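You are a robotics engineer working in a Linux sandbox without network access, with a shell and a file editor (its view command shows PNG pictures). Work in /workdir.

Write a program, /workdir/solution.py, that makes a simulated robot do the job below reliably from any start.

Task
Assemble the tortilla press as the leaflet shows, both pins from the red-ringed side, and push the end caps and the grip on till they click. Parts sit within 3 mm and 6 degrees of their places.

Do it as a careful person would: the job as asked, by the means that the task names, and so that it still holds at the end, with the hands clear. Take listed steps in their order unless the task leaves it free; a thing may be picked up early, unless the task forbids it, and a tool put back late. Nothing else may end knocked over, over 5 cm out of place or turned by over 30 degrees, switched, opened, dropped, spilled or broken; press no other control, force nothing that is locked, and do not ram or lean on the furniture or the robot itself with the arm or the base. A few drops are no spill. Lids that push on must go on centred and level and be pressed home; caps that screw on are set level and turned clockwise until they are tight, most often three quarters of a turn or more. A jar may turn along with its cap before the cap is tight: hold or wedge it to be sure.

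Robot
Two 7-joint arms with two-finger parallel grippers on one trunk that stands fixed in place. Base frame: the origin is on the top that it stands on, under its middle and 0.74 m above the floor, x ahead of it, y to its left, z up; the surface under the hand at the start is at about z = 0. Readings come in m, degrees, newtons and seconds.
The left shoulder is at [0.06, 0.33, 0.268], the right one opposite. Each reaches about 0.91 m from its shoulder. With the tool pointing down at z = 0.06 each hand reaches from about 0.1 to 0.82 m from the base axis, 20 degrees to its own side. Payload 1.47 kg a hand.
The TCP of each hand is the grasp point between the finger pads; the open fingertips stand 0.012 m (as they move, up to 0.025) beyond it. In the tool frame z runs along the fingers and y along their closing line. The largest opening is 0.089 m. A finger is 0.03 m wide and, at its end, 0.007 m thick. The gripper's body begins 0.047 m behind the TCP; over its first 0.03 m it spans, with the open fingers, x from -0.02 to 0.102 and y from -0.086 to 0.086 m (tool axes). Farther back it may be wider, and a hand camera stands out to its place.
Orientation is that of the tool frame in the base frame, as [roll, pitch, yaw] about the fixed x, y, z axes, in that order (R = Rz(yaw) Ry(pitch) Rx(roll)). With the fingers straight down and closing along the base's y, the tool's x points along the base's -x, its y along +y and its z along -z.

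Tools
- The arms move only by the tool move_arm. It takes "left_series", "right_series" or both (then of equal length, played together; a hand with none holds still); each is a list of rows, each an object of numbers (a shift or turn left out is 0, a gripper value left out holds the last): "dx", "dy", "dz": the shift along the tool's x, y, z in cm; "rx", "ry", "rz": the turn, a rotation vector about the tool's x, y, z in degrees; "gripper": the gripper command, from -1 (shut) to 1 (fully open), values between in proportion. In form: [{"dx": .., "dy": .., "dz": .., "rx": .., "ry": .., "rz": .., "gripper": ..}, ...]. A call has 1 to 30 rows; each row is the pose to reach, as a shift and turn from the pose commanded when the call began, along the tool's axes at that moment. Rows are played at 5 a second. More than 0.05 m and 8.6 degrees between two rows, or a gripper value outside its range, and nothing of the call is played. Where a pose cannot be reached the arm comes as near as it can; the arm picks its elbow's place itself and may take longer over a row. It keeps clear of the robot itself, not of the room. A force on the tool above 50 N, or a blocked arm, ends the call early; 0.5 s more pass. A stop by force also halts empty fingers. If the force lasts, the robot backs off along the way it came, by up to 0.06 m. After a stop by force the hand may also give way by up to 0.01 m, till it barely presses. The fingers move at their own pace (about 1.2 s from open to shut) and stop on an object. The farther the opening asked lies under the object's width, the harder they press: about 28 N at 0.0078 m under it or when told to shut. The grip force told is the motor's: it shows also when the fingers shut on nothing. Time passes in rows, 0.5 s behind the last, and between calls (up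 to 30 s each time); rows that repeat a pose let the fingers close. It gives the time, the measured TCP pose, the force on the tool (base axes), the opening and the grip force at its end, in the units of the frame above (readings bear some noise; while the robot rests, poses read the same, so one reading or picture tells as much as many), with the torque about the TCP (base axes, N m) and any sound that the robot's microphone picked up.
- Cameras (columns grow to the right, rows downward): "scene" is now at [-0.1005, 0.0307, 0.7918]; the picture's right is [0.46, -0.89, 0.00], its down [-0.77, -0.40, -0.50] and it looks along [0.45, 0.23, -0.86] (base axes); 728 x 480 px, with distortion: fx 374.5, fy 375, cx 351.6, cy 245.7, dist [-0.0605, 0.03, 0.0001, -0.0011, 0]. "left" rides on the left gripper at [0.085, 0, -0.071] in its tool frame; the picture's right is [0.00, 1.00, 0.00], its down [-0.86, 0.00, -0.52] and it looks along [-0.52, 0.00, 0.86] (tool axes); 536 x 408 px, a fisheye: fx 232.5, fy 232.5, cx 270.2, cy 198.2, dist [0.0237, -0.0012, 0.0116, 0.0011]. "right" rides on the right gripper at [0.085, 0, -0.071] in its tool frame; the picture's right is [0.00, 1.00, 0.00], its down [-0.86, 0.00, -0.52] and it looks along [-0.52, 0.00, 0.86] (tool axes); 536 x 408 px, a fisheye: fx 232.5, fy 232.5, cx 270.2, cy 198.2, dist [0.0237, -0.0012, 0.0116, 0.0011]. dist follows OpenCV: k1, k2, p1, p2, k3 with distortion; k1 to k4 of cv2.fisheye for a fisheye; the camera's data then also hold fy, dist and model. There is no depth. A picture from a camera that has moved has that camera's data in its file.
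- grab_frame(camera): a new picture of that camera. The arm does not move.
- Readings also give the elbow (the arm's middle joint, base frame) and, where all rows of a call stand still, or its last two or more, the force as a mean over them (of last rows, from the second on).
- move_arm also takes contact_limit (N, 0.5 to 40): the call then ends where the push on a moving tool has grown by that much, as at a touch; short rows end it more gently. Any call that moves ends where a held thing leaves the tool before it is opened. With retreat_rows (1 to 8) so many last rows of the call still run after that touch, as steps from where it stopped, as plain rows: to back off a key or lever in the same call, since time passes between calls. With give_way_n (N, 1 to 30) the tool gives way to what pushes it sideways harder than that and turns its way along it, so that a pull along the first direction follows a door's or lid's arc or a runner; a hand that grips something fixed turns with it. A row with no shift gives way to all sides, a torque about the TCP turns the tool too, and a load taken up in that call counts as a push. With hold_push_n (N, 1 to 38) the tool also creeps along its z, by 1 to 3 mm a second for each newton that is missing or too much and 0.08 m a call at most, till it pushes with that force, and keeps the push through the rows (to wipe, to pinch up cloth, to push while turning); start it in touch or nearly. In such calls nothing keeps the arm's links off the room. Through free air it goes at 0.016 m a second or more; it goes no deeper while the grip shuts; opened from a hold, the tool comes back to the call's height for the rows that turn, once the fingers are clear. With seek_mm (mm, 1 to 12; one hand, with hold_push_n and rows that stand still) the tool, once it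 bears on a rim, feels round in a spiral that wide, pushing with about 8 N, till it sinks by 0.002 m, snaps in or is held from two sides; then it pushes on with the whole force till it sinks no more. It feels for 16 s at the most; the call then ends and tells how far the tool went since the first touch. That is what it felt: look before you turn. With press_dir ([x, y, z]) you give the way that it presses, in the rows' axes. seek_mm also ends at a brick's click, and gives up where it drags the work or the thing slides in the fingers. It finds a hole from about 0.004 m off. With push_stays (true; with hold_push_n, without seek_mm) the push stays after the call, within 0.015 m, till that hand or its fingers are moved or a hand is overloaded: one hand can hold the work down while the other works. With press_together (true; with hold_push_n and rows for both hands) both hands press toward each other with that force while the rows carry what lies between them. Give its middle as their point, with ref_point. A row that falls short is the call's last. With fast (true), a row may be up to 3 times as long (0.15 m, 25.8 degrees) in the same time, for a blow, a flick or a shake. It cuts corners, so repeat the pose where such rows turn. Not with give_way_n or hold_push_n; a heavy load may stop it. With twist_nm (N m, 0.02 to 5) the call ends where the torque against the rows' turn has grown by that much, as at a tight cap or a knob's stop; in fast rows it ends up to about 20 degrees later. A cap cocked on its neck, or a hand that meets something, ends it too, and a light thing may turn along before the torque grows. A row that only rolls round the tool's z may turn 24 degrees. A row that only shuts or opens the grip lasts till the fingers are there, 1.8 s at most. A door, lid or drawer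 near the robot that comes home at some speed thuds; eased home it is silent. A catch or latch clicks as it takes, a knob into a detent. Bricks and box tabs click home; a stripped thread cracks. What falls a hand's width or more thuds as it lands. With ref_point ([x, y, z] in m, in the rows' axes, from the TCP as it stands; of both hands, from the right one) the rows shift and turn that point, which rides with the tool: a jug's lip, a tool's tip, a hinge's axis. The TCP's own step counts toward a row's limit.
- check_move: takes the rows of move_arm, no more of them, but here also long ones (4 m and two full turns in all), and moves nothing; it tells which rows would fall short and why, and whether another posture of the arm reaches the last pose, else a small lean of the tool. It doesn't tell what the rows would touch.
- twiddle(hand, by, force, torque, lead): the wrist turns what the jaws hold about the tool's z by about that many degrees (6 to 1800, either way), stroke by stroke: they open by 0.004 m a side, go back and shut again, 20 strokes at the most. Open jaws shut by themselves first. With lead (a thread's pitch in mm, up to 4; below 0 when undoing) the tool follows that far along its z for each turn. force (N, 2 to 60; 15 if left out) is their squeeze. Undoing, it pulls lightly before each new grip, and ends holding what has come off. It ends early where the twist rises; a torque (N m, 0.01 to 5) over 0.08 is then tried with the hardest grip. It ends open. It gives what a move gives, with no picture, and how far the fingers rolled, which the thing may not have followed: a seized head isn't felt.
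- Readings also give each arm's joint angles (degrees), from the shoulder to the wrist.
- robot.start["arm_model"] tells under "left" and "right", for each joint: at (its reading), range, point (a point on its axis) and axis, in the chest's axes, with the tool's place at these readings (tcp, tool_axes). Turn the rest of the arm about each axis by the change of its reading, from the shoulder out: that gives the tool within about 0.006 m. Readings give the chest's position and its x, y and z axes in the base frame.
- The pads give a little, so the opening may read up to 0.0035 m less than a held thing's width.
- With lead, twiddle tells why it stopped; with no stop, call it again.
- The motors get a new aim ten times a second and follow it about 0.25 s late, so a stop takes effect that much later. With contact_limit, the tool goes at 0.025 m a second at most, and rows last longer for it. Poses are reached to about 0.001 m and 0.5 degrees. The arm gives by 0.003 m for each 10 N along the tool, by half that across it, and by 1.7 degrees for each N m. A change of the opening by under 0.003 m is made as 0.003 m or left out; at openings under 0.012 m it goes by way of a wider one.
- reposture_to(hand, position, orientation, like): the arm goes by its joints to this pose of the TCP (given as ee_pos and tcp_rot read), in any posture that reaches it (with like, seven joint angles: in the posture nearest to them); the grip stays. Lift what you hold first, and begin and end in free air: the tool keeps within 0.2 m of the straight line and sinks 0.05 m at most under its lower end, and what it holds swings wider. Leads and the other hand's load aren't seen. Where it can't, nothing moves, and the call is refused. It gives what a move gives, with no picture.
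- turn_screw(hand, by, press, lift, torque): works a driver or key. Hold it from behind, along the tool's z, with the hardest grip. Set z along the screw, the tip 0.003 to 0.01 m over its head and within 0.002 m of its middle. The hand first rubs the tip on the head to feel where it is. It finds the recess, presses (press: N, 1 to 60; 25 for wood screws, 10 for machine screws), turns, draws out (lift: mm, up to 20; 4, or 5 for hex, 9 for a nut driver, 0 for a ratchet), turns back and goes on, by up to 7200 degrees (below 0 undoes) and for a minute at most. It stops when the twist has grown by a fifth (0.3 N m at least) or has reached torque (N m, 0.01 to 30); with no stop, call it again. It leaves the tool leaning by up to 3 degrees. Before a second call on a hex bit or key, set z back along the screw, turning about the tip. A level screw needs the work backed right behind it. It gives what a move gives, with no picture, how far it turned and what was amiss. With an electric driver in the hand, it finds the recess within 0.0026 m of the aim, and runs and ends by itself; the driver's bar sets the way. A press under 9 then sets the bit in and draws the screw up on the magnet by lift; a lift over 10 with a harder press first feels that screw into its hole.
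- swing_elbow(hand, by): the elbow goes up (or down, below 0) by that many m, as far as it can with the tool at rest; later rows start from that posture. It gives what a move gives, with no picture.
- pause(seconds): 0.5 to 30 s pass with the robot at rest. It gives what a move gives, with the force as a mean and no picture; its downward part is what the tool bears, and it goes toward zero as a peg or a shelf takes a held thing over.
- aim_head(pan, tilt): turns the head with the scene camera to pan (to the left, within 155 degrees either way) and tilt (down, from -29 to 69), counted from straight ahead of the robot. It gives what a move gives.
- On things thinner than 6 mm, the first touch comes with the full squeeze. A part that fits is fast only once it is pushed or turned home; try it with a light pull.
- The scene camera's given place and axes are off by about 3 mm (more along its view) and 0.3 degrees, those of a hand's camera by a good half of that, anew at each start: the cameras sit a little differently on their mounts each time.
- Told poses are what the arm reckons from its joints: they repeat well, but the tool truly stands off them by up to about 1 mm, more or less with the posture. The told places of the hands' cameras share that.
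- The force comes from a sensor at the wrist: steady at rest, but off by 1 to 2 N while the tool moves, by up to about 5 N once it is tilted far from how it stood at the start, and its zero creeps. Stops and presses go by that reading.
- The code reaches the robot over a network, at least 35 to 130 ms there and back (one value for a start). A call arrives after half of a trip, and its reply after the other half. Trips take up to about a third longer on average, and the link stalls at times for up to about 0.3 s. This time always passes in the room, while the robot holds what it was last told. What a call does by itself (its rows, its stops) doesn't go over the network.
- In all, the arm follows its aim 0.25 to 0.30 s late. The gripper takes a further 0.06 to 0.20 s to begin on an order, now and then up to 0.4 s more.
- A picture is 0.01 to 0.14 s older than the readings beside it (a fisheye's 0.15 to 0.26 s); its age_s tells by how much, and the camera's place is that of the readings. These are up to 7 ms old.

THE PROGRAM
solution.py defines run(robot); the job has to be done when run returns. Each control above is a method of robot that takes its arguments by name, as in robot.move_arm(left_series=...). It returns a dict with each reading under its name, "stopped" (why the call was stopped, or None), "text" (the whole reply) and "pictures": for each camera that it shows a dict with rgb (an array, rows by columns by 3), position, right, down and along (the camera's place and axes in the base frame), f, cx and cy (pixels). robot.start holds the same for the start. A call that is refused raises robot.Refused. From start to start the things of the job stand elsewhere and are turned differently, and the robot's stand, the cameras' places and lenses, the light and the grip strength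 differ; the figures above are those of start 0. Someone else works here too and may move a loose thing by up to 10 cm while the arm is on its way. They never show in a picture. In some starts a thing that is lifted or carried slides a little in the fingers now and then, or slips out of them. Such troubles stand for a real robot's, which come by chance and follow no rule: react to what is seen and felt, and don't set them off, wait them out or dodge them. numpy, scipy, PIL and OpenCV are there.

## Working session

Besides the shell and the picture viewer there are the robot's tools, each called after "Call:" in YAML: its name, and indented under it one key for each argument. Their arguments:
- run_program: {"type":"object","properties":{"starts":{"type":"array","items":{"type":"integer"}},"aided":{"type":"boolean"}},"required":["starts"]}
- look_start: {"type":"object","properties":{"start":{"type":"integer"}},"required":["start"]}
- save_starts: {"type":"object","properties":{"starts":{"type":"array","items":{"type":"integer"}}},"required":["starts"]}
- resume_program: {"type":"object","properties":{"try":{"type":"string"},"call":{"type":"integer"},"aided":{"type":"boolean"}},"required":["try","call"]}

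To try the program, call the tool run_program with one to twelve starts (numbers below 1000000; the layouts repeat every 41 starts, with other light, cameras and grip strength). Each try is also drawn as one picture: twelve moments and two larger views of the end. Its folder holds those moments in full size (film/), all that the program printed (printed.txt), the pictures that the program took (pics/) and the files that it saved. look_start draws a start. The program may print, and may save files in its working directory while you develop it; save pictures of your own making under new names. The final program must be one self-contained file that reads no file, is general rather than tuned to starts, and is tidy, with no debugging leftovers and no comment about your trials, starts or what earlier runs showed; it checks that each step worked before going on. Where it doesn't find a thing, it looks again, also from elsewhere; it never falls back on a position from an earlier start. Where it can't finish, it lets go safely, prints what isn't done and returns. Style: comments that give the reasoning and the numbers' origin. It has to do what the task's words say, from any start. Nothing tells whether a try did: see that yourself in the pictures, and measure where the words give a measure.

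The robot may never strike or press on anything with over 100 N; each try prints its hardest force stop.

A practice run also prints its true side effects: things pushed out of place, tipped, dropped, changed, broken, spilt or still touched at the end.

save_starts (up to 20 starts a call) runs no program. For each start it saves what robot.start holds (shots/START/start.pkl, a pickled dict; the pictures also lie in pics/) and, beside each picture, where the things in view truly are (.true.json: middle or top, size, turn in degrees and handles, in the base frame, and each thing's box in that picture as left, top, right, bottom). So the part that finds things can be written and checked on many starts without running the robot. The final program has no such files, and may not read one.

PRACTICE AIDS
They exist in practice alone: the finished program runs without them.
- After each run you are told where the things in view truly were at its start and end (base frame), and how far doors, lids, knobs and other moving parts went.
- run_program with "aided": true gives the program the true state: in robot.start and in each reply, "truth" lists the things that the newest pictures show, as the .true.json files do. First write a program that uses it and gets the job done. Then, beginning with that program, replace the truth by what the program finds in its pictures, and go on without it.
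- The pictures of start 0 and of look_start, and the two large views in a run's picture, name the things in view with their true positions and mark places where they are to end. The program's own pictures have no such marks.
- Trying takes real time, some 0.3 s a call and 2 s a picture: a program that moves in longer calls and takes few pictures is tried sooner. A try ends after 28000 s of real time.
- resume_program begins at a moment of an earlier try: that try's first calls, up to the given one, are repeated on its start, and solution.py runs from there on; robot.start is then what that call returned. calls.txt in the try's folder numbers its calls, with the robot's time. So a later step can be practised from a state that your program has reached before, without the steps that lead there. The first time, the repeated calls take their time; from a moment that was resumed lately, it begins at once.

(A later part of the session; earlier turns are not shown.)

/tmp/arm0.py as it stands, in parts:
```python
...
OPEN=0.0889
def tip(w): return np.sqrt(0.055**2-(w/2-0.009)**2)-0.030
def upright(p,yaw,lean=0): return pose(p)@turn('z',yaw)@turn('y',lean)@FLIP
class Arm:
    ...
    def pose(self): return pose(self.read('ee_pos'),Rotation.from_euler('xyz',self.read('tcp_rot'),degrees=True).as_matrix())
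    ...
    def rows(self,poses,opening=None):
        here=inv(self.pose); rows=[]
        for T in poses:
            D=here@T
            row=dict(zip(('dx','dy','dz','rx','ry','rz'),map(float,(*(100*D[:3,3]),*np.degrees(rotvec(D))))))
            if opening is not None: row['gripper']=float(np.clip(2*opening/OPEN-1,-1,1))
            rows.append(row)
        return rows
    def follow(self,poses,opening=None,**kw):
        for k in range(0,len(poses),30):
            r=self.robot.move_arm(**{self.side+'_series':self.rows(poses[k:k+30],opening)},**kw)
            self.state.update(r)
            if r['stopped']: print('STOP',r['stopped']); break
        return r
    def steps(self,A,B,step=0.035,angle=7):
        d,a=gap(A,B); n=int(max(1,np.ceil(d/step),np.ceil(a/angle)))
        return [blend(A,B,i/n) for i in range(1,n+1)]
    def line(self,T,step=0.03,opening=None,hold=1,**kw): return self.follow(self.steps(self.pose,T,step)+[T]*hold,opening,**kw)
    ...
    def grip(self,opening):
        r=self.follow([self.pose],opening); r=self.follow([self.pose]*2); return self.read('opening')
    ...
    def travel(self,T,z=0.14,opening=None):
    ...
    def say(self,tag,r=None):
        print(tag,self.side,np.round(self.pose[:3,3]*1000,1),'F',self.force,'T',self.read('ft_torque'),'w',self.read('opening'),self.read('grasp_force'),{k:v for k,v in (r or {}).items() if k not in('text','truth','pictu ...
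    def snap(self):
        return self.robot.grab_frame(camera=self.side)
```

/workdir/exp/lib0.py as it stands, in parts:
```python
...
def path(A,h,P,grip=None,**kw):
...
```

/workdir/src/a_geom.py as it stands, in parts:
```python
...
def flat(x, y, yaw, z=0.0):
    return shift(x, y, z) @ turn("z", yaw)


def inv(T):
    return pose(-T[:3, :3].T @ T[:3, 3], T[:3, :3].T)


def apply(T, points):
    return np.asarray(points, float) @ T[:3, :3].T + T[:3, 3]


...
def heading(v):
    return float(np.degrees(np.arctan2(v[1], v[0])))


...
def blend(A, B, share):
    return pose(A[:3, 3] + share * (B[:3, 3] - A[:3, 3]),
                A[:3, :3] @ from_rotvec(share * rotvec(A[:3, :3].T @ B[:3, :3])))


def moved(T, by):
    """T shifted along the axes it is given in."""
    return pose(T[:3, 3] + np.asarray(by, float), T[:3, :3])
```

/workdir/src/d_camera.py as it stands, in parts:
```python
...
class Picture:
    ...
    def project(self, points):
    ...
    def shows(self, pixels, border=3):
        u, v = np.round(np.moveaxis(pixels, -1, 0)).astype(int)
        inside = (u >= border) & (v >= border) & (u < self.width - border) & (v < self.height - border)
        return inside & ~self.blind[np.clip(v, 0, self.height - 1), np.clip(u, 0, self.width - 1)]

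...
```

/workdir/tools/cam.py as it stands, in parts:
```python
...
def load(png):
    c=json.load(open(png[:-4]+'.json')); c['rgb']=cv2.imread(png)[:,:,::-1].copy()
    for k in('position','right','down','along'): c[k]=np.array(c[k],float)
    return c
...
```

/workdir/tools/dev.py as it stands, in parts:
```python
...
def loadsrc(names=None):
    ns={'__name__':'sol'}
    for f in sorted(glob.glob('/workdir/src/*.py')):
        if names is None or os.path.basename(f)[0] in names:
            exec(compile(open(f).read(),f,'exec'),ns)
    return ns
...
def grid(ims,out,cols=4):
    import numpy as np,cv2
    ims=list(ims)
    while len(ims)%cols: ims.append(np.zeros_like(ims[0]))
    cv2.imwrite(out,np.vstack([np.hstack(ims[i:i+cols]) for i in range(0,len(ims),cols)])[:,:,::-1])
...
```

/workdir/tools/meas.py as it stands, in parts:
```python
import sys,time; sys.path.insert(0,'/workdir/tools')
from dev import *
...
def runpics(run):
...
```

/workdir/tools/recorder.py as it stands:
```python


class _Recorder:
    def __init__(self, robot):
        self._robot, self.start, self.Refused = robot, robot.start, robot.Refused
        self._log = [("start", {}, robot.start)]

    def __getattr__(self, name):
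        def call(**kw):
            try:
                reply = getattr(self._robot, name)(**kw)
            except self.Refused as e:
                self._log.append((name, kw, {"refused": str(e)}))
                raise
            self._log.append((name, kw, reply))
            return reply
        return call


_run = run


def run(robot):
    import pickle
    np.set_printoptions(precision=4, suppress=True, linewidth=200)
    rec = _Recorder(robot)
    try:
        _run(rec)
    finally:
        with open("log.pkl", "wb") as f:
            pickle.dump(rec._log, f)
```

```bash
cd /workdir && python3 - <<'EOF'
import pickle
L=pickle.load(open('runs/011_start22/log.pkl','rb'))
for n,kw,r in L[1:]:
    print(n,r.get('text',r))
EOF
cat > exp/e7.py <<'EOF'

def run(robot):
    S=dict(robot.start); S.update(robot.pause(seconds=0.5)); L,R=Arm(robot,'left',S),Arm(robot,'right',S)
    L.line(moved(L.pose,(-.05,.15,0)))
    L.travel(upright((.35,.45,.2),120))
    R.grip(0.05); R.line(moved(R.pose,(0,0,.05)))
    B=flat(.443,-.163,-90); K=upright((0,.115,.061-.008+tip(.08)),-90)
    R.travel(moved(B@K,(0,0,.04)),opening=OPEN,z=0.1); R.line(B@K); R.grip(0); R.say('ears')
    B2=flat(.36,-.02,-135)
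    for s in np.arange(.1,1.01,.1):
        r=R.follow(R.steps(R.pose,blend(B,B2,s)@K,step=0.008,angle=2)); R.say('drag',r)
    R.grip(OPEN); R.line(moved(R.pose,(0,0,.06))); R.snap()
    R.travel(upright((.35,-.5,.2),-90))
    print(robot.check_move(left_series=L.rows([upright((.2,.33,.03),0),upright((.15,.25,.03),0),upright((.15,.1,.03),0),upright((.05,.1,.03),0),upright((.3,-.5,.2),0)])))
EOF
cat src/a_geom.py exp/arm0.py exp/e7.py tools/recorder.py > solution.py
```

```text
pause time_s: 384.3
left_ee_pos: [0.3523, -0.1629, 0.0824]
left_tcp_rot: [-179.7, 1.4, -178.7]
left_wrist_force: [-4.3, -0.8, -0.4]
left_mean force: [-4.32, -0.75, -0.34]
left_ft_torque: [0.08, -0.36, -0.09]
left_opening: 0.0405
left_grasp_force: 0.0
left_joint angles: [58.2, 28.7, 1.6, 103.4, -2.4, 47.0, -117.5]
left_elbow: [0.1569, 0.17, 0.5]
right_ee_pos: [0.513, -0.1636, 0.0818]
right_tcp_rot: [-179.7, -0.4, -179.5]
right_wrist_force: [5.9, 1.3, 0.0]
right_mean force: [5.92, 1.32, 0.01]
right_ft_torque: [-0.12, 0.22, 0.01]
right_opening: 0.012
right_grasp_force: 27.2
right_joint angles: [-5.6, 16.6, 26.5, 124.1, -11.3, 42.0, -152.1]
right_elbow: [0.1912, -0.3189, 0.5349]
chest position: [0.0001, 0.0003, 0.268]
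chest axes: [[1.0, 0.0, 0.0], [0.0, 1.0, 0.0], [0.0, 0.0, 1.0]]
head pan, tilt: [-10.7, 58.6]
move_arm time_s: 385.8
left_ee_pos: [0.3551, -0.1609, 0.1014]
left_tcp_rot: [-179.5, 0.7, -178.3]
left_wrist_force: [0.0, -0.4, -0.6]
left_ft_torque: [0.05, -0.02, 0.01]
left_opening: 0.0405
left_grasp_force: 0.0
left_joint angles: [33.0, 30.7, 30.3, 101.8, -19.5, 52.0, -106.5]
left_elbow: [0.2037, 0.205, 0.4969]
left hand out of reach, approached as far as the arm can: row 1 (row 1: the arm would meet the other arm; short by 0.01 m and 0.0 degrees)
right_ee_pos: [0.5127, -0.1636, 0.0814]
right_tcp_rot: [-179.8, 0.4, -179.5]
right_wrist_force: [4.2, 0.7, 0.0]
right_ft_torque: [-0.05, -0.22, 0.03]
right_opening: 0.012
right_grasp_force: 28.0
right_joint angles: [-5.7, 16.2, 26.4, 124.9, -11.5, 40.8, -151.9]
right_elbow: [0.1889, -0.319, 0.5363]
left joints allow a turn about the tool's z of: [70.0, 0.0]
chest position: [0.0001, 0.0003, 0.268]
chest axes: [[1.0, 0.0, 0.0], [0.0, 1.0, 0.0], [0.0, 0.0, 1.0]]
head pan, tilt: [-10.7, 58.6]
move_arm {'refused': 'row 1 steps farther than a row can; nothing moved'}
```

Call:
resume_program:
  try: "010_start22"
  call: 268
  aided: true

```text
start 22: the program ran to its end; ended at 445 s after 37 calls; force stops 0; side effects: none; picture: runs/012_start22/film.png
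truly, at the start (base frame, m): tortilla press base middle [0.44, -0.161, 0.036], turned -90.0 degrees; press liner middle [0.426, -0.364, 0.011], turned -177.0 degrees; pressing plate middle [0.431, 0.05, 0.013], turned -99.0 degrees; press lever middle [0.317, 0.195, 0.008], turned -90.0 degrees; press pin middle [0.408, -0.541, 0.02], turned 22.0 degrees; press pin middle [0.463, -0.519, 0.02], turned -158.0 degrees; lever grip middle [0.318, 0.274, 0.011], turned -77.0 degrees; end cap middle [0.295, -0.383, 0.01], turned -113.0 degrees; end cap middle [0.278, -0.453, 0.01], turned -114.0 degrees; pin rest middle [0.433, -0.524, 0.011], turned -68.0 degrees; leaflet middle [0.684, -0.15, 0.133], turned -90.0 degrees
truly, at the end (base frame, m): tortilla press base middle [0.309, -0.052, 0.036], turned -113.0 degrees; press liner middle [0.302, -0.068, 0.035], turned -113.0 degrees; pressing plate middle [0.291, -0.045, 0.041], turned -114.0 degrees; press lever middle [0.308, -0.059, 0.062], turned -110.0 degrees; press pin middle [0.203, -0.008, 0.039], turned -26.0 degrees; press pin middle [0.404, -0.121, 0.061], turned 158.0 degrees; lever grip middle [0.214, -0.025, 0.062], turned -110.0 degrees; end cap middle [0.216, 0.023, 0.039], turned 158.0 degrees; end cap middle [0.278, -0.453, 0.01], turned -114.0 degrees; pin rest middle [0.433, -0.524, 0.011], turned -68.0 degrees
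truly, parts that move: stove front left knob turns from 180 (shut) to 0 (open) degrees: 180 at the start, 180 to 180 on the way, 180 at the end
ag right [ 459.7 -109.5   72.6] F [ 0.9 -0.3 -0.2] T [-0.05, -0.05, 0.01] w 0.0 22.4 {'stopped': 'stopped in row 3 (right hand): the held thing left the tool; the commanded pose is now the measured one', 'stopped in row 3 (right hand)': 'the held thing left the tool; the commanded pose is now the measured one'}
drag right [ 449.2 -105.2   73.1] F [10.6 -8.5  6.3] T [-0.25, -0.26, -0.06] w 0.0 22.3 {}
{'stopped': None, 'text': 'left hand would fall short: row 1, 2, 3, 4, 5 (row 1: joint 2, 4 at its end (1 is at the shoulder); short by 0.043 m and 20.0 degrees; no clear posture reaches the last pose from here)', 'left hand would fall short': 'row 1, 2, 3, 4, 5 (row 1: joint 2, 4 at its end (1 is at the shoulder); short by 0.043 m and 20.0 degrees; no clear posture reaches the last pose from here)', 'truth': [{'name': 'tortilla press base', 'centre': [0.309, -0.052, 0.036], 'size': [0.176, 0.251, 0.072], 'yaw': -113.0, 'tilt': 0, 'foot_top_z': [0.0, 0.072]}, {'name': 'press liner', 'centre': [0.302, -0.068, 0.035], 'size': [0.192, 0.159, 0.022], 'yaw': -113.0, 'tilt': 0, 'foot_top_z': [0.024, 0.046]}, {'name': 'pressing plate', 'centre': [0.291, -0.045, 0.041], 'size': [0.168, 0.208, 0.026], 'yaw': -114.0, 'tilt': 0, 'foot_top_z': [0.028, 0.054]}, {'name': 'press lever', 'centre': [0.308, -0.059, 0.062], 'size': [0.012, 0.016, 0.242], 'yaw': -110.0, 'tilt': 90, 'foot_top_z': [0.054, 0.07]}, {'name': 'press pin', 'centre': [0.203, -0.008, 0.039], 'size': [0.02, 0.02, 0.077], 'yaw': -26.0, 'tilt': 89, 'foot_top_z': [0.026, 0.051]}, {'name': 'press pin', 'centre': [0.404, -0.121, 0.061], 'size': [0.02, 0.02, 0.077], 'yaw': 158.0, 'tilt':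 89, 'foot_top_z': [0.047, 0.076]}, {'name': 'lever grip', 'centre': [0.214, -0.025, 0.062], 'size': [0.023, 0.023, 0.075], 'yaw': -110.0, 'tilt': 90, 'foot_top_z': [0.05, 0.073]}, {'name': 'end cap', 'centre': [0.216, 0.023, 0.039], 'size': [0.021, 0.021, 0.018], 'yaw': 158.0, 'tilt': 90, 'foot_top_z': [0.026, 0.052]}, {'name': 'end cap', 'centre': [0.278, -0.453, 0.01], 'size': [0.021, 0.021, 0.018], 'yaw': -114.0, 'tilt': 87, 'foot_top_z': [-0.001, 0.021]}, {'name': 'pin rest', 'centre': [0.433, -0.524, 0.011], 'size': [0.05, 0.1, 0.022], 'yaw': -68.0, 'tilt': 0, 'foot_top_z': [0.0, 0.022]}, {'name': 'stove front left knob', 'centre': [0.186, -0.885, 0.117], 'handles': [[0.186, -0.885, 0.117]], 'moves': 'turns', 'axis': [-1.0, 0.0, 0.0], 'pivot': [0.2, -0.885, 0.117], 'now': 180.0, 'shut_open': [180.0, 0.0]}], 'pictures': {}}
```

```bash
cd /workdir && cut -c1-200 runs/012_start22/printed.txt | head -20
```

```text
ears right [ 560.4 -168.1   70.1] F [ 2.2 -6.8  2.2] T [-0.21, -0.07, -0.12] w 0.0477 27.3 {}
drag right [ 552.7 -156.5   70.1] F [ 8.9 -4.1  1.2] T [-0.5, -0.19, 0.01] w 0.0468 24.7 {}
drag right [ 539.8 -152.4   70.2] F [ 8.2 -4.   2.9] T [-0.12, -0.01, 0.09] w 0.0459 27.9 {}
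drag right [ 531.8 -147.4   69.9] F [10.9 -7.   5.8] T [-0.12, 0.02, 0.49] w 0.0453 25.1 {}
drag right [ 519.6 -141.9   69.3] F [ 9.4 -7.8  8. ] T [-0.1, 0.06, 0.65] w 0.0447 24.4 {}
drag right [ 508.8 -137.4   68.7] F [ 12.3 -13.3  11.3] T [-0.46, 0.0, 0.9] w 0.0447 25.4 {}
drag right [ 495.6 -128.5   68.3] F [ 11.5 -10.3   7.6] T [-0.31, 0.13, 0.64] w 0.0453 25.3 {}
STOP stopped in row 3 (right hand): the held thing left the tool; the commanded pose is now the measured one
drag right [ 479.8 -123.    65.8] F [ 0.1 -0.8  0.3] T [0.06, -0.08, 0.16] w 0.0165 27.8 {'stopped': 'stopped in row 3 (right hand): the held thing left the tool; the commanded pose is now the measure
drag right [ 471.4 -119.1   66.1] F [ 4.6 -4.6 -4.7] T [0.26, -0.18, 0.39] w 0.0165 27.8 {}
STOP stopped in row 3 (right hand): the held thing left the tool; the commanded pose is now the measured one
drag right [ 459.7 -109.5   72.6] F [ 0.9 -0.3 -0.2] T [-0.05, -0.05, 0.01] w 0.0 22.4 {'stopped': 'stopped in row 3 (right hand): the held thing left the tool; the commanded pose is now the measured 
drag right [ 449.2 -105.2   73.1] F [10.6 -8.5  6.3] T [-0.25, -0.26, -0.06] w 0.0 22.3 {}
{'stopped': None, 'text': 'left hand would fall short: row 1, 2, 3, 4, 5 (row 1: joint 2, 4 at its end (1 is at the shoulder); short by 0.043 m and 20.0 degrees; no clear posture reaches the last pose
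```

View /workdir/runs/012_start22/film.png

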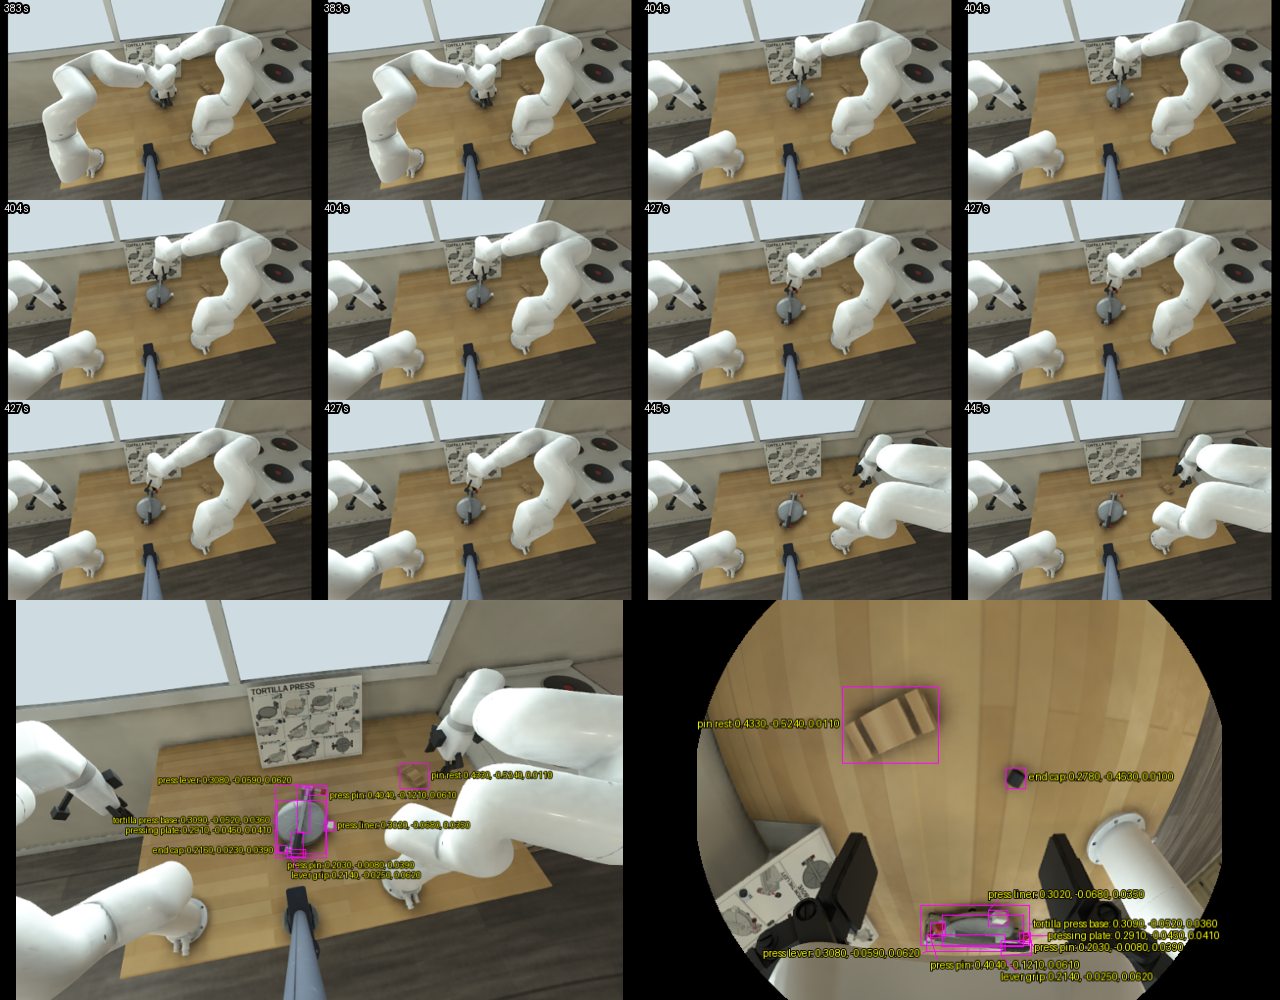

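```bash
cd /workdir && python3 - <<'EOF'
import pickle
L=pickle.load(open('runs/012_start22/log.pkl','rb'))
for i,(n,kw,r) in enumerate(L[1:28]):
    print(i,n,list(kw)[0],r.get('right_ee_pos'),r.get('right_tcp_rot'),r.get('right_opening'),r.get('right_wrist_force'),[k for k in r if 'reach' in k or 'heard' in k],[ (t['centre'],t['yaw']) for t in r.get('truth',[]) if t['name']=='press pin'])
EOF
ls runs/012_start22/film runs/012_start22/pics
```

```text
0 pause seconds [0.5128, -0.1635, 0.0816] [-179.7, -0.4, -179.5] 0.012 [5.9, 1.3, 0.0] [] [([0.328, -0.165, 0.038], 0.0), ([0.558, -0.164, 0.062], -179.0)]
1 move_arm left_series [0.5104, -0.1634, 0.08] [-179.6, -0.2, 179.1] 0.0201 [-0.3, -0.9, -0.1] [] [([0.33, -0.094, 0.039], -20.0), ([0.545, -0.174, 0.062], 162.0)]
2 move_arm left_series [0.5107, -0.1623, 0.08] [-179.7, -0.1, 179.2] 0.0195 [0.3, 2.6, -0.2] [] [([0.329, -0.095, 0.039], -20.0), ([0.545, -0.172, 0.062], 161.0)]
3 move_arm left_series [0.5106, -0.1623, 0.0801] [-179.7, -0.1, 179.2] 0.0195 [-0.1, 2.7, -0.2] [] [([0.329, -0.095, 0.039], -20.0), ([0.545, -0.172, 0.062], 161.0)]
4 move_arm left_series [0.5106, -0.1623, 0.0801] [-179.7, -0.1, 179.2] 0.0195 [-0.2, 2.4, -0.1] [] [([0.329, -0.095, 0.039], -20.0), ([0.545, -0.172, 0.062], 160.0)]
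5 move_arm left_series [0.5106, -0.1623, 0.0801] [-179.7, -0.1, 179.2] 0.0195 [-0.1, 2.4, -0.1] [] [([0.329, -0.095, 0.039], -20.0), ([0.545, -0.172, 0.062], 160.0)]
6 move_arm left_series [0.5106, -0.1623, 0.0801] [-179.7, -0.1, 179.2] 0.0195 [-0.3, 2.5, -0.1] [] [([0.329, -0.095, 0.039], -20.0), ([0.545, -0.172, 0.062], 160.0)]
7 move_arm right_series [0.5103, -0.1627, 0.081] [-179.7, -0.1, -179.3] 0.0501 [-0.1, 0.2, 0.0] [] [([0.329, -0.095, 0.039], -20.0), ([0.545, -0.172, 0.062], 160.0)]
8 move_arm right_series [0.5103, -0.1627, 0.081] [-179.8, -0.1, -179.3] 0.0501 [-0.2, 0.1, -0.1] [] [([0.329, -0.095, 0.039], -20.0), ([0.545, -0.172, 0.062], 160.0)]
9 move_arm right_series [0.5107, -0.1631, 0.131] [-179.8, -0.1, -179.3] 0.0501 [0.0, 0.1, 0.2] [] [([0.329, -0.095, 0.039], -20.0), ([0.545, -0.172, 0.062], 160.0)]
10 move_arm right_series [0.5584, -0.1623, 0.1084] [179.9, 0.1, -179.9] 0.0888 [-0.1, 0.2, 0.0] [] [([0.329, -0.095, 0.039], -20.0), ([0.545, -0.172, 0.062], 160.0)]
11 move_arm right_series [0.558, -0.1634, 0.1082] [-179.9, 0.1, 179.8] 0.0888 [-0.2, 0.1, -0.2] [] [([0.329, -0.095, 0.039], -20.0), ([0.545, -0.172, 0.062], 160.0)]
12 move_arm right_series [0.558, -0.1633, 0.1085] [-179.9, 0.1, 179.8] 0.0888 [-0.3, 0.1, 0.0] [] [([0.329, -0.095, 0.039], -20.0), ([0.545, -0.172, 0.062], 160.0)]
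13 move_arm right_series [0.5579, -0.1625, 0.1083] [-180.0, -0.4, -179.7] 0.0888 [-0.2, 0.2, -0.2] [] [([0.329, -0.095, 0.039], -20.0), ([0.545, -0.172, 0.062], 160.0)]
14 move_arm right_series [0.558, -0.1633, 0.0685] [180.0, 0.3, -180.0] 0.0888 [0.0, -0.1, 0.2] [] [([0.329, -0.095, 0.039], -20.0), ([0.545, -0.172, 0.062], 161.0)]
15 move_arm right_series [0.5599, -0.169, 0.0701] [-179.4, 0.4, 179.6] 0.048 [2.0, -7.8, 1.6] [] [([0.328, -0.095, 0.039], -19.0), ([0.542, -0.182, 0.062], 166.0)]
16 move_arm right_series [0.5604, -0.1681, 0.0701] [-179.4, 0.5, 179.2] 0.0477 [2.2, -6.8, 2.2] [] [([0.328, -0.095, 0.039], -19.0), ([0.542, -0.181, 0.062], 167.0)]
17 move_arm right_series [0.5527, -0.1565, 0.0701] [179.9, 0.5, 176.1] 0.0468 [8.9, -4.1, 1.2] [] [([0.317, -0.095, 0.039], -16.0), ([0.535, -0.17, 0.062], 166.0)]
18 move_arm right_series [0.5398, -0.1524, 0.0702] [179.8, -0.2, 171.3] 0.0459 [8.2, -4.0, 2.9] [] [([0.304, -0.088, 0.039], -18.0), ([0.521, -0.164, 0.062], 163.0)]
19 move_arm right_series [0.5318, -0.1474, 0.0699] [179.7, 0.0, 166.6] 0.0453 [10.9, -7.0, 5.8] [] [([0.294, -0.083, 0.039], -18.0), ([0.511, -0.158, 0.062], 163.0)]
20 move_arm right_series [0.5196, -0.1419, 0.0693] [180.0, -0.1, 162.4] 0.0447 [9.4, -7.8, 8.0] [] [([0.282, -0.072, 0.039], -19.0), ([0.497, -0.151, 0.062], 163.0)]
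21 move_arm right_series [0.5088, -0.1374, 0.0687] [-179.6, 0.3, 157.8] 0.0447 [12.3, -13.3, 11.3] [] [([0.272, -0.06, 0.039], -20.0), ([0.485, -0.145, 0.062], 162.0)]
22 move_arm right_series [0.4956, -0.1285, 0.0683] [179.7, -0.3, 152.8] 0.0453 [11.5, -10.3, 7.6] [] [([0.26, -0.045, 0.039], -22.0), ([0.471, -0.134, 0.062], 161.0)]
23 move_arm right_series [0.4798, -0.123, 0.0658] [179.9, -0.4, 148.2] 0.0165 [0.1, -0.8, 0.3] [] [([0.244, -0.036, 0.039], -19.0), ([0.46, -0.115, 0.062], -176.0)]
24 move_arm right_series [0.4714, -0.1191, 0.0661] [180.0, 0.0, 144.2] 0.0165 [4.6, -4.6, -4.7] [] [([0.237, -0.028, 0.039], -20.0), ([0.452, -0.11, 0.062], 176.0)]
25 move_arm right_series [0.4597, -0.1095, 0.0726] [179.9, 0.7, 138.6] 0.0 [0.9, -0.3, -0.2] [] [([0.221, -0.022, 0.039], -15.0), ([0.441, -0.092, 0.062], 171.0)]
26 move_arm right_series [0.4492, -0.1052, 0.0731] [179.5, 0.7, 134.3] 0.0 [10.6, -8.5, 6.3] [] [([0.212, -0.019, 0.039], -15.0), ([0.432, -0.088, 0.062], 169.0)]
runs/012_start22/film:
00_383s.png
01_383s.png
02_404s.png
03_404s.png
04_404s.png
05_404s.png
06_427s.png
07_427s.png
08_427s.png
09_427s.png
10_445s.png
11_445s.png

runs/012_start22/pics:
312_left.json
312_left.png
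345_right.json
345_right.png
```

```bash
cd /workdir
python3 - <<'EOF'
import pickle,numpy as np
L=pickle.load(open('runs/009_start22/log.pkl','rb'))
for i,(n,kw,r) in enumerate(L[1:14]):
    row=kw.get('right_series',[{}])
    print(i,n,len(row),{k:round(v,3) for k,v in row[-1].items()},r.get('right_ee_pos'),r.get('right_tcp_rot'),r.get('right_joint angles'),[r[k] for k in r if 'reach' in k or 'heard' in k], r.get('pictures',{}).get('right',{}).get('position'))
EOF
```

```text
0 pause 1 {} [0.3254, -0.1268, 0.106] [-179.7, 0.2, 90.1] [38.4, -14.0, -1.0, 153.9, -0.3, 40.5, -52.5] [] None
1 move_arm 16 {'dx': -4.043, 'dy': -0.011, 'dz': 2.177, 'rx': -0.081, 'ry': 0.392, 'rz': 89.299, 'gripper': 1.0} [0.3251, -0.1671, 0.0845] [179.9, 0.0, 1.1] [22.6, -15.6, 9.7, 159.7, 4.3, 35.7, 27.4] [] None
2 move_arm 2 {'dx': 0.014, 'dy': 0.021, 'dz': 0.013, 'rx': 0.1, 'ry': -0.0, 'rz': 0.3} [0.3251, -0.1671, 0.0846] [179.9, -0.1, 0.6] [22.5, -15.6, 9.8, 159.8, 4.3, 35.7, 27.8] [] None
3 move_arm 2 {'dx': 0.014, 'dy': 0.021, 'dz': 0.023, 'rx': 0.1, 'ry': -0.1, 'rz': -0.2} [0.3251, -0.1671, 0.0846] [179.9, -0.1, 0.6] [22.5, -15.6, 9.8, 159.8, 4.3, 35.7, 27.8] [] None
4 move_arm 2 {'dx': 0.014, 'dy': 0.021, 'dz': 0.023, 'rx': 0.1, 'ry': -0.1, 'rz': -0.2} [0.3254, -0.1672, 0.0833] [-179.5, 0.3, 1.1] [22.8, -15.4, 9.1, 159.8, 5.2, 35.6, 26.2] [] None
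5 grab_frame 1 {} None None None [] [ 0.4108 -0.1666  0.1533]
6 move_arm 9 {'dx': 0.005, 'dy': 0.044, 'dz': 3.893, 'rx': -0.499, 'ry': 0.301, 'rz': 0.299} [0.325, -0.1684, 0.0454] [179.8, 0.0, 0.8] [21.7, -7.5, 10.4, 161.3, 2.6, 26.3, 28.8] [] None
7 grab_frame 1 {} None None None [] [ 0.41   -0.1671  0.1156]
8 move_arm 1 {'dx': 0.0, 'dy': 0.0, 'dz': 0.0, 'rx': 0.0, 'ry': 0.0, 'rz': 0.0, 'gripper': -1.0} [0.3256, -0.1647, 0.0481] [-179.9, -0.5, 1.3] [22.0, -8.0, 10.7, 161.2, 2.9, 26.2, 28.7] ['snap'] None
9 move_arm 3 {'dx': 0.0, 'dy': 0.0, 'dz': 0.0, 'rx': 0.0, 'ry': 0.0, 'rz': 0.0, 'gripper': -1.0} [0.3256, -0.1647, 0.0481] [-179.9, -0.5, 1.3] [22.0, -8.0, 10.7, 161.2, 2.9, 26.2, 28.7] [] None
10 grab_frame 1 {} None None None [] [ 0.4102 -0.1632  0.1193]
11 move_arm 1 {'dx': 0.0, 'dy': 0.0, 'dz': 0.0, 'rx': 0.0, 'ry': 0.0, 'rz': 0.0, 'gripper': 1.0} [0.3254, -0.1646, 0.0482] [-179.9, -0.5, 1.3] [22.0, -8.1, 10.6, 161.2, 2.9, 26.2, 28.7] [] None
12 move_arm 2 {'dx': 0.0, 'dy': 0.0, 'dz': 0.0, 'rx': 0.0, 'ry': 0.0, 'rz': 0.0} [0.3254, -0.1646, 0.0482] [-179.9, -0.5, 1.3] [22.0, -8.1, 10.6, 161.2, 2.9, 26.2, 28.7] [] None
```

```bash
cd /workdir && cat > tools/truth.py <<'EOF'
import json,pickle,numpy as np
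def things(s):
    T={}
    for c in ['scene','left','right']:
        for t in json.load(open(f'/workdir/shots/{s}/pics/000_{c}.true.json'))['things']:
            T[(t['name'],tuple(t.get('centre',[])))]=t
    return list(T.values())
def start(s): return pickle.load(open(f'/workdir/shots/{s}/start.pkl','rb'))
EOF
python3 - <<'EOF'
import sys; sys.path.insert(0,'tools')
from truth import *
import cv2
F=np.array([[.06,.33],[.06,-.33]])
for s in range(41):
    st=start(s); T=things(s); o=[]
    for t in sorted(T,key=lambda t:t['name']):
        if 'size' in t and t['name'] not in('leaflet','pin rest'):
            r=np.linalg.norm(F-t['centre'][:2],axis=1)
            if not ((r>0.25)&(r<0.68)).any(): o.append((t['name'],t['centre'][:2],t['yaw'],r.round(2).tolist()))
    k=[t['centre'] for t in T if 'knob' in t['name'] and 'front left' in t['name']]
    print(s,st['left_ee_pos'],st['right_ee_pos'],k[:1],len([t for t in T if 'size' in t]),o)
ims=[cv2.resize(cv2.imread(f'shots/{s}/pics/000_scene.png'),(485,320),interpolation=cv2.INTER_AREA) for s in range(3,19)]
cv2.imwrite('/tmp/m.png',np.vstack([np.hstack(ims[i*4:i*4+4]) for i in range(4)]))
EOF
```

```text
0 [0.3312, 0.4973, 0.3604] [0.3899, 0.0366, 0.3205] [] 11 []
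1 [0.4611, 0.0431, 0.2577] [0.4702, -0.4664, 0.2872] [] 11 []
2 [0.4621, -0.0271, 0.3385] [0.4702, -0.4568, 0.3154] [] 11 [('end cap', [0.205, -0.358], -59.0, [0.7, 0.15]), ('end cap', [0.221, -0.502], -80.0, [0.85, 0.24])]
3 [0.3894, -0.0373, 0.3373] [0.0679, -0.7306, 0.2596] [[0.086, -0.985, 0.117]] 11 []
4 [0.0682, 0.7305, 0.3437] [0.4905, 0.0128, 0.2875] [] 11 [('pressing plate', [0.235, 0.46], -79.0, [0.22, 0.81])]
5 [0.3874, -0.0583, 0.3134] [0.0677, -0.7299, 0.2863] [[0.186, -0.985, 0.117]] 11 [('end cap', [0.192, -0.489], -80.0, [0.83, 0.21])]
6 [0.3841, -0.0754, 0.341] [0.0681, -0.7302, 0.3397] [[0.086, -0.985, 0.117]] 10 [('end cap', [0.088, -0.576], -122.0, [0.91, 0.25]), ('press liner', [0.263, -0.457], 175.0, [0.81, 0.24])]
7 [0.4195, 0.4848, 0.3237] [0.4622, 0.0144, 0.3547] [] 11 [('lever grip', [0.164, 0.553], -103.0, [0.25, 0.89])]
8 [0.5021, 0.0021, 0.2882] [0.465, -0.4479, 0.2643] [] 11 [('end cap', [0.185, -0.436], -72.0, [0.78, 0.16])]
9 [0.4564, -0.0772, 0.2794] [0.0685, -0.7301, 0.2715] [[0.086, -0.985, 0.117]] 10 []
10 [0.0683, 0.7305, 0.3478] [0.4625, 0.0028, 0.2495] [] 11 [('pressing plate', [0.257, 0.474], -91.0, [0.24, 0.83])]
11 [0.3532, 0.4875, 0.3488] [0.39, 0.0372, 0.3508] [] 11 []
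12 [0.3845, -0.0704, 0.3287] [0.0685, -0.7303, 0.3416] [[0.136, -0.935, 0.117]] 10 [('end cap', [0.131, -0.414], -81.0, [0.75, 0.11])]
13 [0.0686, 0.7306, 0.2528] [0.458, 0.067, 0.273] [] 11 []
14 [0.3886, -0.05, 0.2816] [0.3724, -0.5213, 0.3336] [] 11 [('end cap', [0.189, -0.508], -62.0, [0.85, 0.22])]
15 [0.4625, -0.0194, 0.2797] [0.4052, -0.4659, 0.3541] [] 11 [('end cap', [0.259, -0.376], -96.0, [0.73, 0.2]), ('end cap', [0.217, -0.52], -95.0, [0.86, 0.25])]
16 [0.3497, 0.1765, 0.3481] [0.4455, -0.1249, 0.2727] [] 11 []
17 [0.5403, 0.0301, 0.2766] [0.4301, -0.4745, 0.2705] [] 11 []
18 [0.4272, 0.4584, 0.3287] [0.3877, 0.0543, 0.3039] [] 11 []
19 [0.3317, 0.4493, 0.2707] [0.388, 0.0524, 0.3098] [] 11 [('pressing plate', [0.272, 0.46], 77.0, [0.25, 0.82])]
20 [0.3903, -0.0327, 0.3215] [0.0683, -0.7304, 0.2799] [[0.036, -0.935, 0.117]] 10 [('press liner', [0.255, -0.415], 176.0, [0.77, 0.21])]
21 [0.4625, 0.0069, 0.3255] [0.4191, -0.4046, 0.2633] [] 11 []
22 [0.4628, 0.0114, 0.3329] [0.3908, -0.4438, 0.2878] [] 11 [('end cap', [0.295, -0.383], -113.0, [0.75, 0.24])]
23 [0.0683, 0.7305, 0.3529] [0.4616, 0.0329, 0.2653] [] 11 [('pressing plate', [0.204, 0.479], -90.0, [0.21, 0.82])]
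24 [0.3677, 0.5493, 0.3591] [0.4618, 0.027, 0.2559] [] 11 []
25 [0.4993, 0.0066, 0.2748] [0.4225, -0.3269, 0.266] [] 11 []
26 [0.0685, 0.7304, 0.3317] [0.3872, 0.0563, 0.2941] [] 11 [('pressing plate', [0.25, 0.473], 0.0, [0.24, 0.83])]
27 [0.4126, 0.4366, 0.3156] [0.4578, -0.0656, 0.2588] [] 11 []
28 [0.5011, 0.0271, 0.2507] [0.4133, -0.489, 0.3028] [] 11 []
29 [0.4632, -0.0059, 0.2706] [0.3823, -0.3724, 0.2861] [] 11 []
30 [0.4628, -0.0013, 0.3588] [0.3739, -0.5122, 0.3363] [] 10 [('press pin', [0.744, -0.375], 81.0, [0.98, 0.69]), ('press pin', [0.753, -0.317], -99.0, [0.95, 0.69])]
31 [0.4623, -0.0174, 0.2798] [0.3276, -0.4607, 0.3541] [] 11 []
32 [0.4625, 0.0074, 0.3278] [0.2254, -0.6948, 0.31] [[0.186, -0.885, 0.117]] 11 [('end cap', [0.273, -0.392], -71.0, [0.75, 0.22]), ('end cap', [0.181, -0.472], -92.0, [0.81, 0.19])]
33 [0.1857, 0.7104, 0.3243] [0.384, 0.076, 0.308] [] 11 [('pressing plate', [0.1, 0.485], -92.0, [0.16, 0.82])]
34 [0.4625, 0.0103, 0.3008] [0.352, -0.4015, 0.3503] [] 11 [('end cap', [0.186, -0.401], -82.0, [0.74, 0.14])]
35 [0.3895, -0.0453, 0.2826] [0.068, -0.7302, 0.3604] [[0.186, -0.985, 0.117]] 10 []
36 [0.3869, -0.0604, 0.3108] [0.3707, -0.437, 0.3105] [] 11 []
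37 [0.4601, -0.052, 0.2301] [0.2169, -0.6986, 0.3196] [[0.186, -0.885, 0.117]] 11 [('end cap', [0.253, -0.451], -118.0, [0.8, 0.23]), ('end cap', [0.188, -0.428], -64.0, [0.77, 0.16])]
38 [0.0684, 0.7305, 0.2504] [0.3879, 0.0549, 0.3582] [] 11 [('pressing plate', [0.256, 0.479], -92.0, [0.25, 0.83])]
39 [0.0683, 0.7303, 0.3598] [0.4607, 0.0436, 0.268] [] 11 []
40 [0.3827, 0.0813, 0.2879] [0.4196, -0.3116, 0.2782] [] 11 [('end cap', [0.2, -0.412], -126.0, [0.76, 0.16])]
```

View /tmp/m.png

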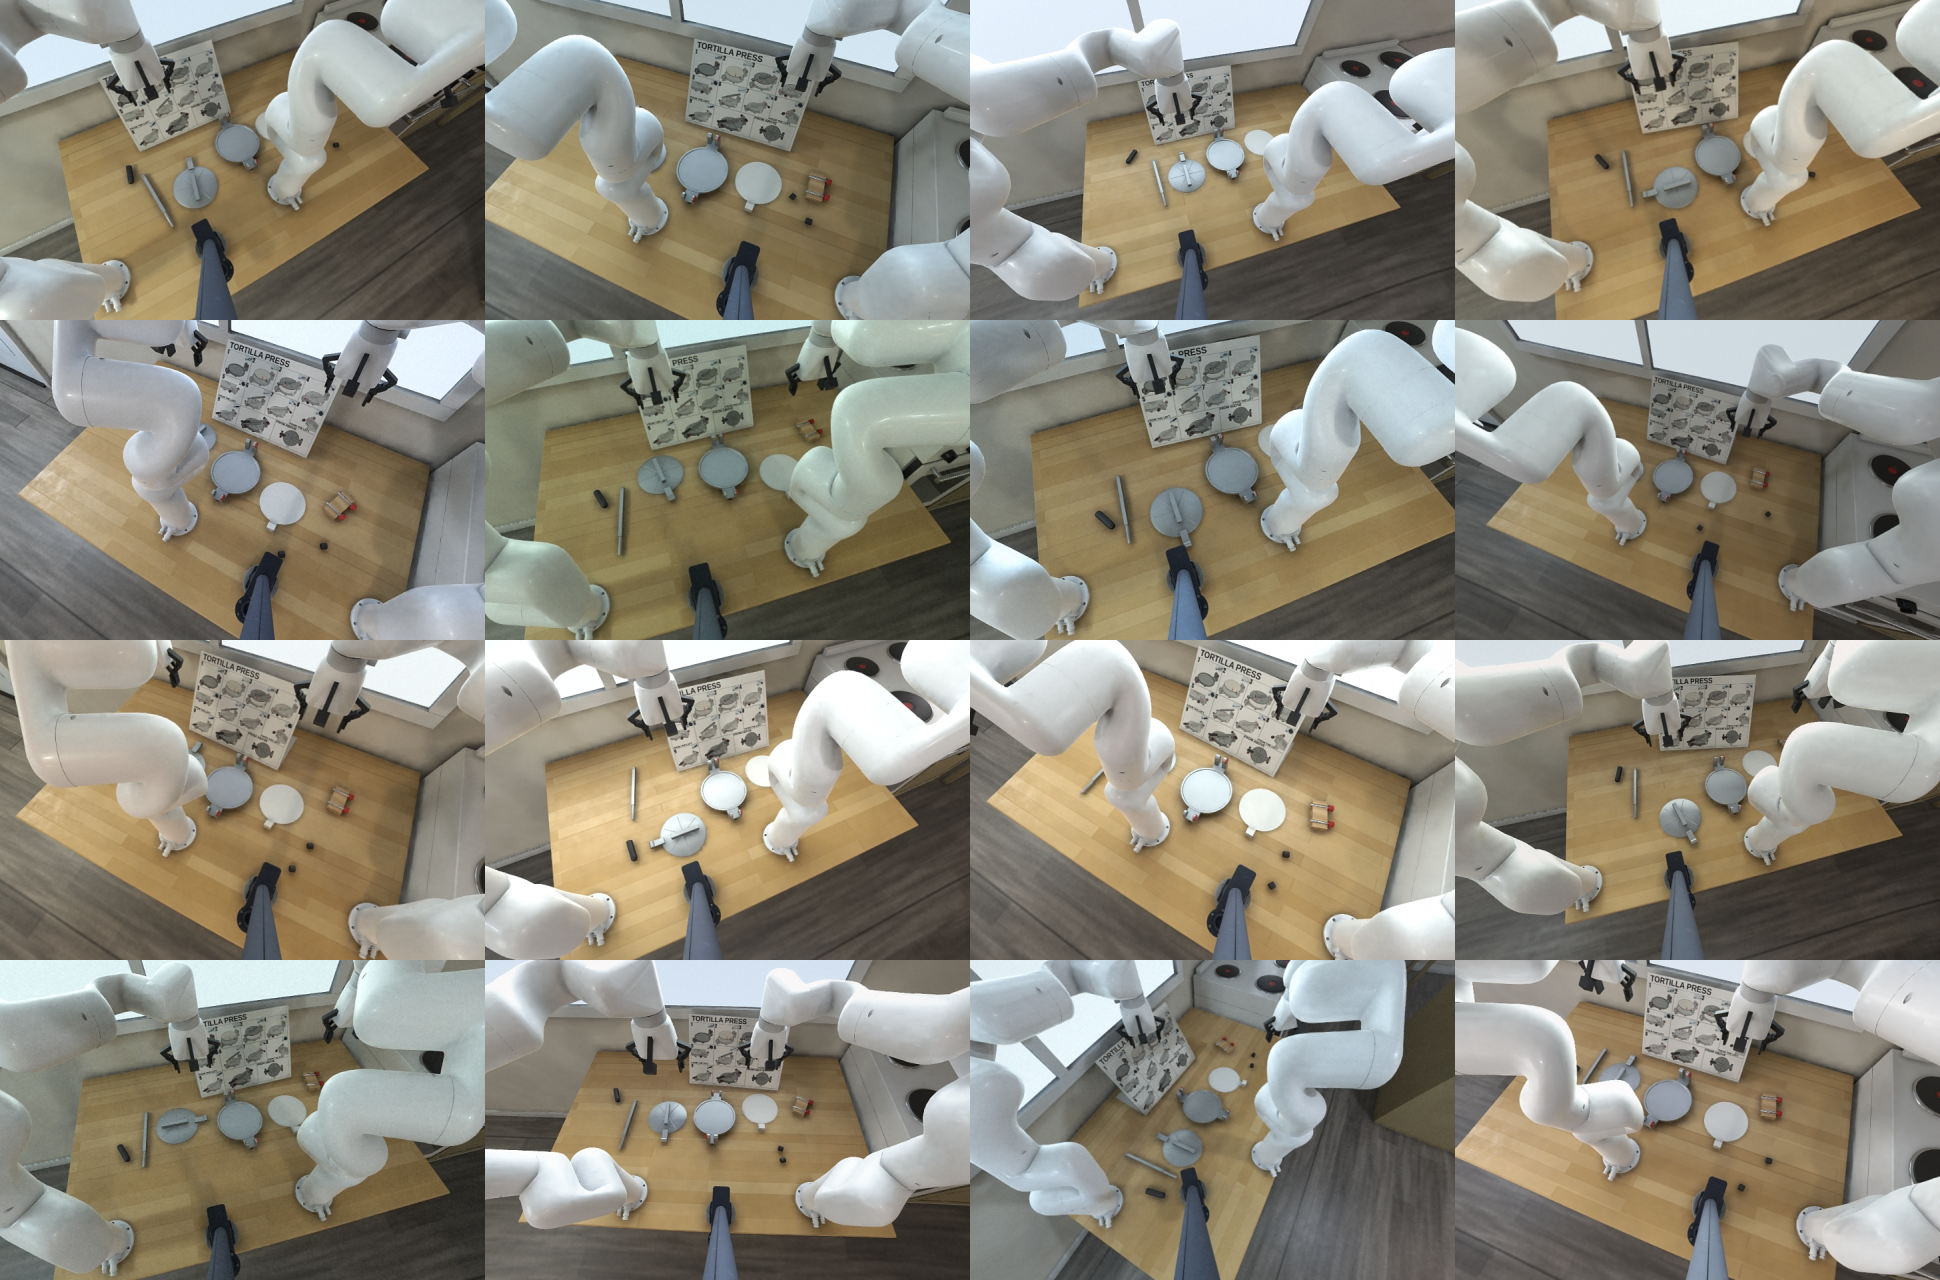

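```bash
cd /workdir && ls runs/006_start22/pics | grep png | tr '\n' ' '; cat > /tmp/v.py <<'EOF'
import sys; sys.path.insert(0,'/workdir/tools')
from meas import *
P=runpics('006_start22')
ns2=loadsrc('abcd'); CAP=ns2['CAP']; GRIP=ns2['GRIP']
ims=[]
for name,T,c in(('cap',flat(.2924,-.3911,-113.5,.010),(-.009,0,0)),('cap',flat(.2746,-.4613,-113.5,.010),(-.009,0,0)),('grip',flat(.3544,.2827,13.4,.011),(-.037,0,0))):
    for k,p in P.items():
        q=apply(T,c); px=p.project(q[None])[0]; d=np.linalg.norm(q-p.frame[:3,3])
        if d<0.26 and p.shows(px[None])[0]:
            h=232/d*(0.022 if name=='cap' else .05); s=120/h
            im=cv2.warpAffine(p.rgb,np.array([[s,0,120-s*px[0]],[0,s,120-s*px[1]]]),(240,240),flags=cv2.INTER_CUBIC)
            im=np.clip(im.astype(float)*3,0,255).astype(np.uint8)
            e=apply(inv(T),p.frame[:3,3])
            cv2.putText(im,f'{k} d{d:.2f} az{heading(e):.0f} el{np.degrees(np.arctan2(e[2],np.hypot(e[0],e[1]))):.0f}',(3,14),0,0.45,(0,0,255),1)
            ims.append(im)
grid(ims,'/tmp/m.png',7)
EOF
OMP_NUM_THREADS=1 python3 /tmp/v.py
```

```text
000_left.png 000_right.png 000_scene.png 007_right.png 010_right.png 012_right.png 015_right.png 017_right.png 020_right.png 022_right.png 024_right.png 027_right.png 029_right.png 031_right.png 034_right.png 036_right.png 039_right.png 041_right.png 044_right.png 046_right.png 049_right.png 053_right.png 055_right.png 058_right.png 062_right.png 065_right.png 070_left.png 073_left.png 077_left.png 079_left.png 082_left.png 086_left.png 088_left.png 092_left.png 096_left.png 099_left.png 103_left.png 105_left.png 109_left.png left [-0.31 -0.72 -1.33] 0.9964621151691947
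right [ 0.99 -2.37 -3.29] 0.9859181861987435
```

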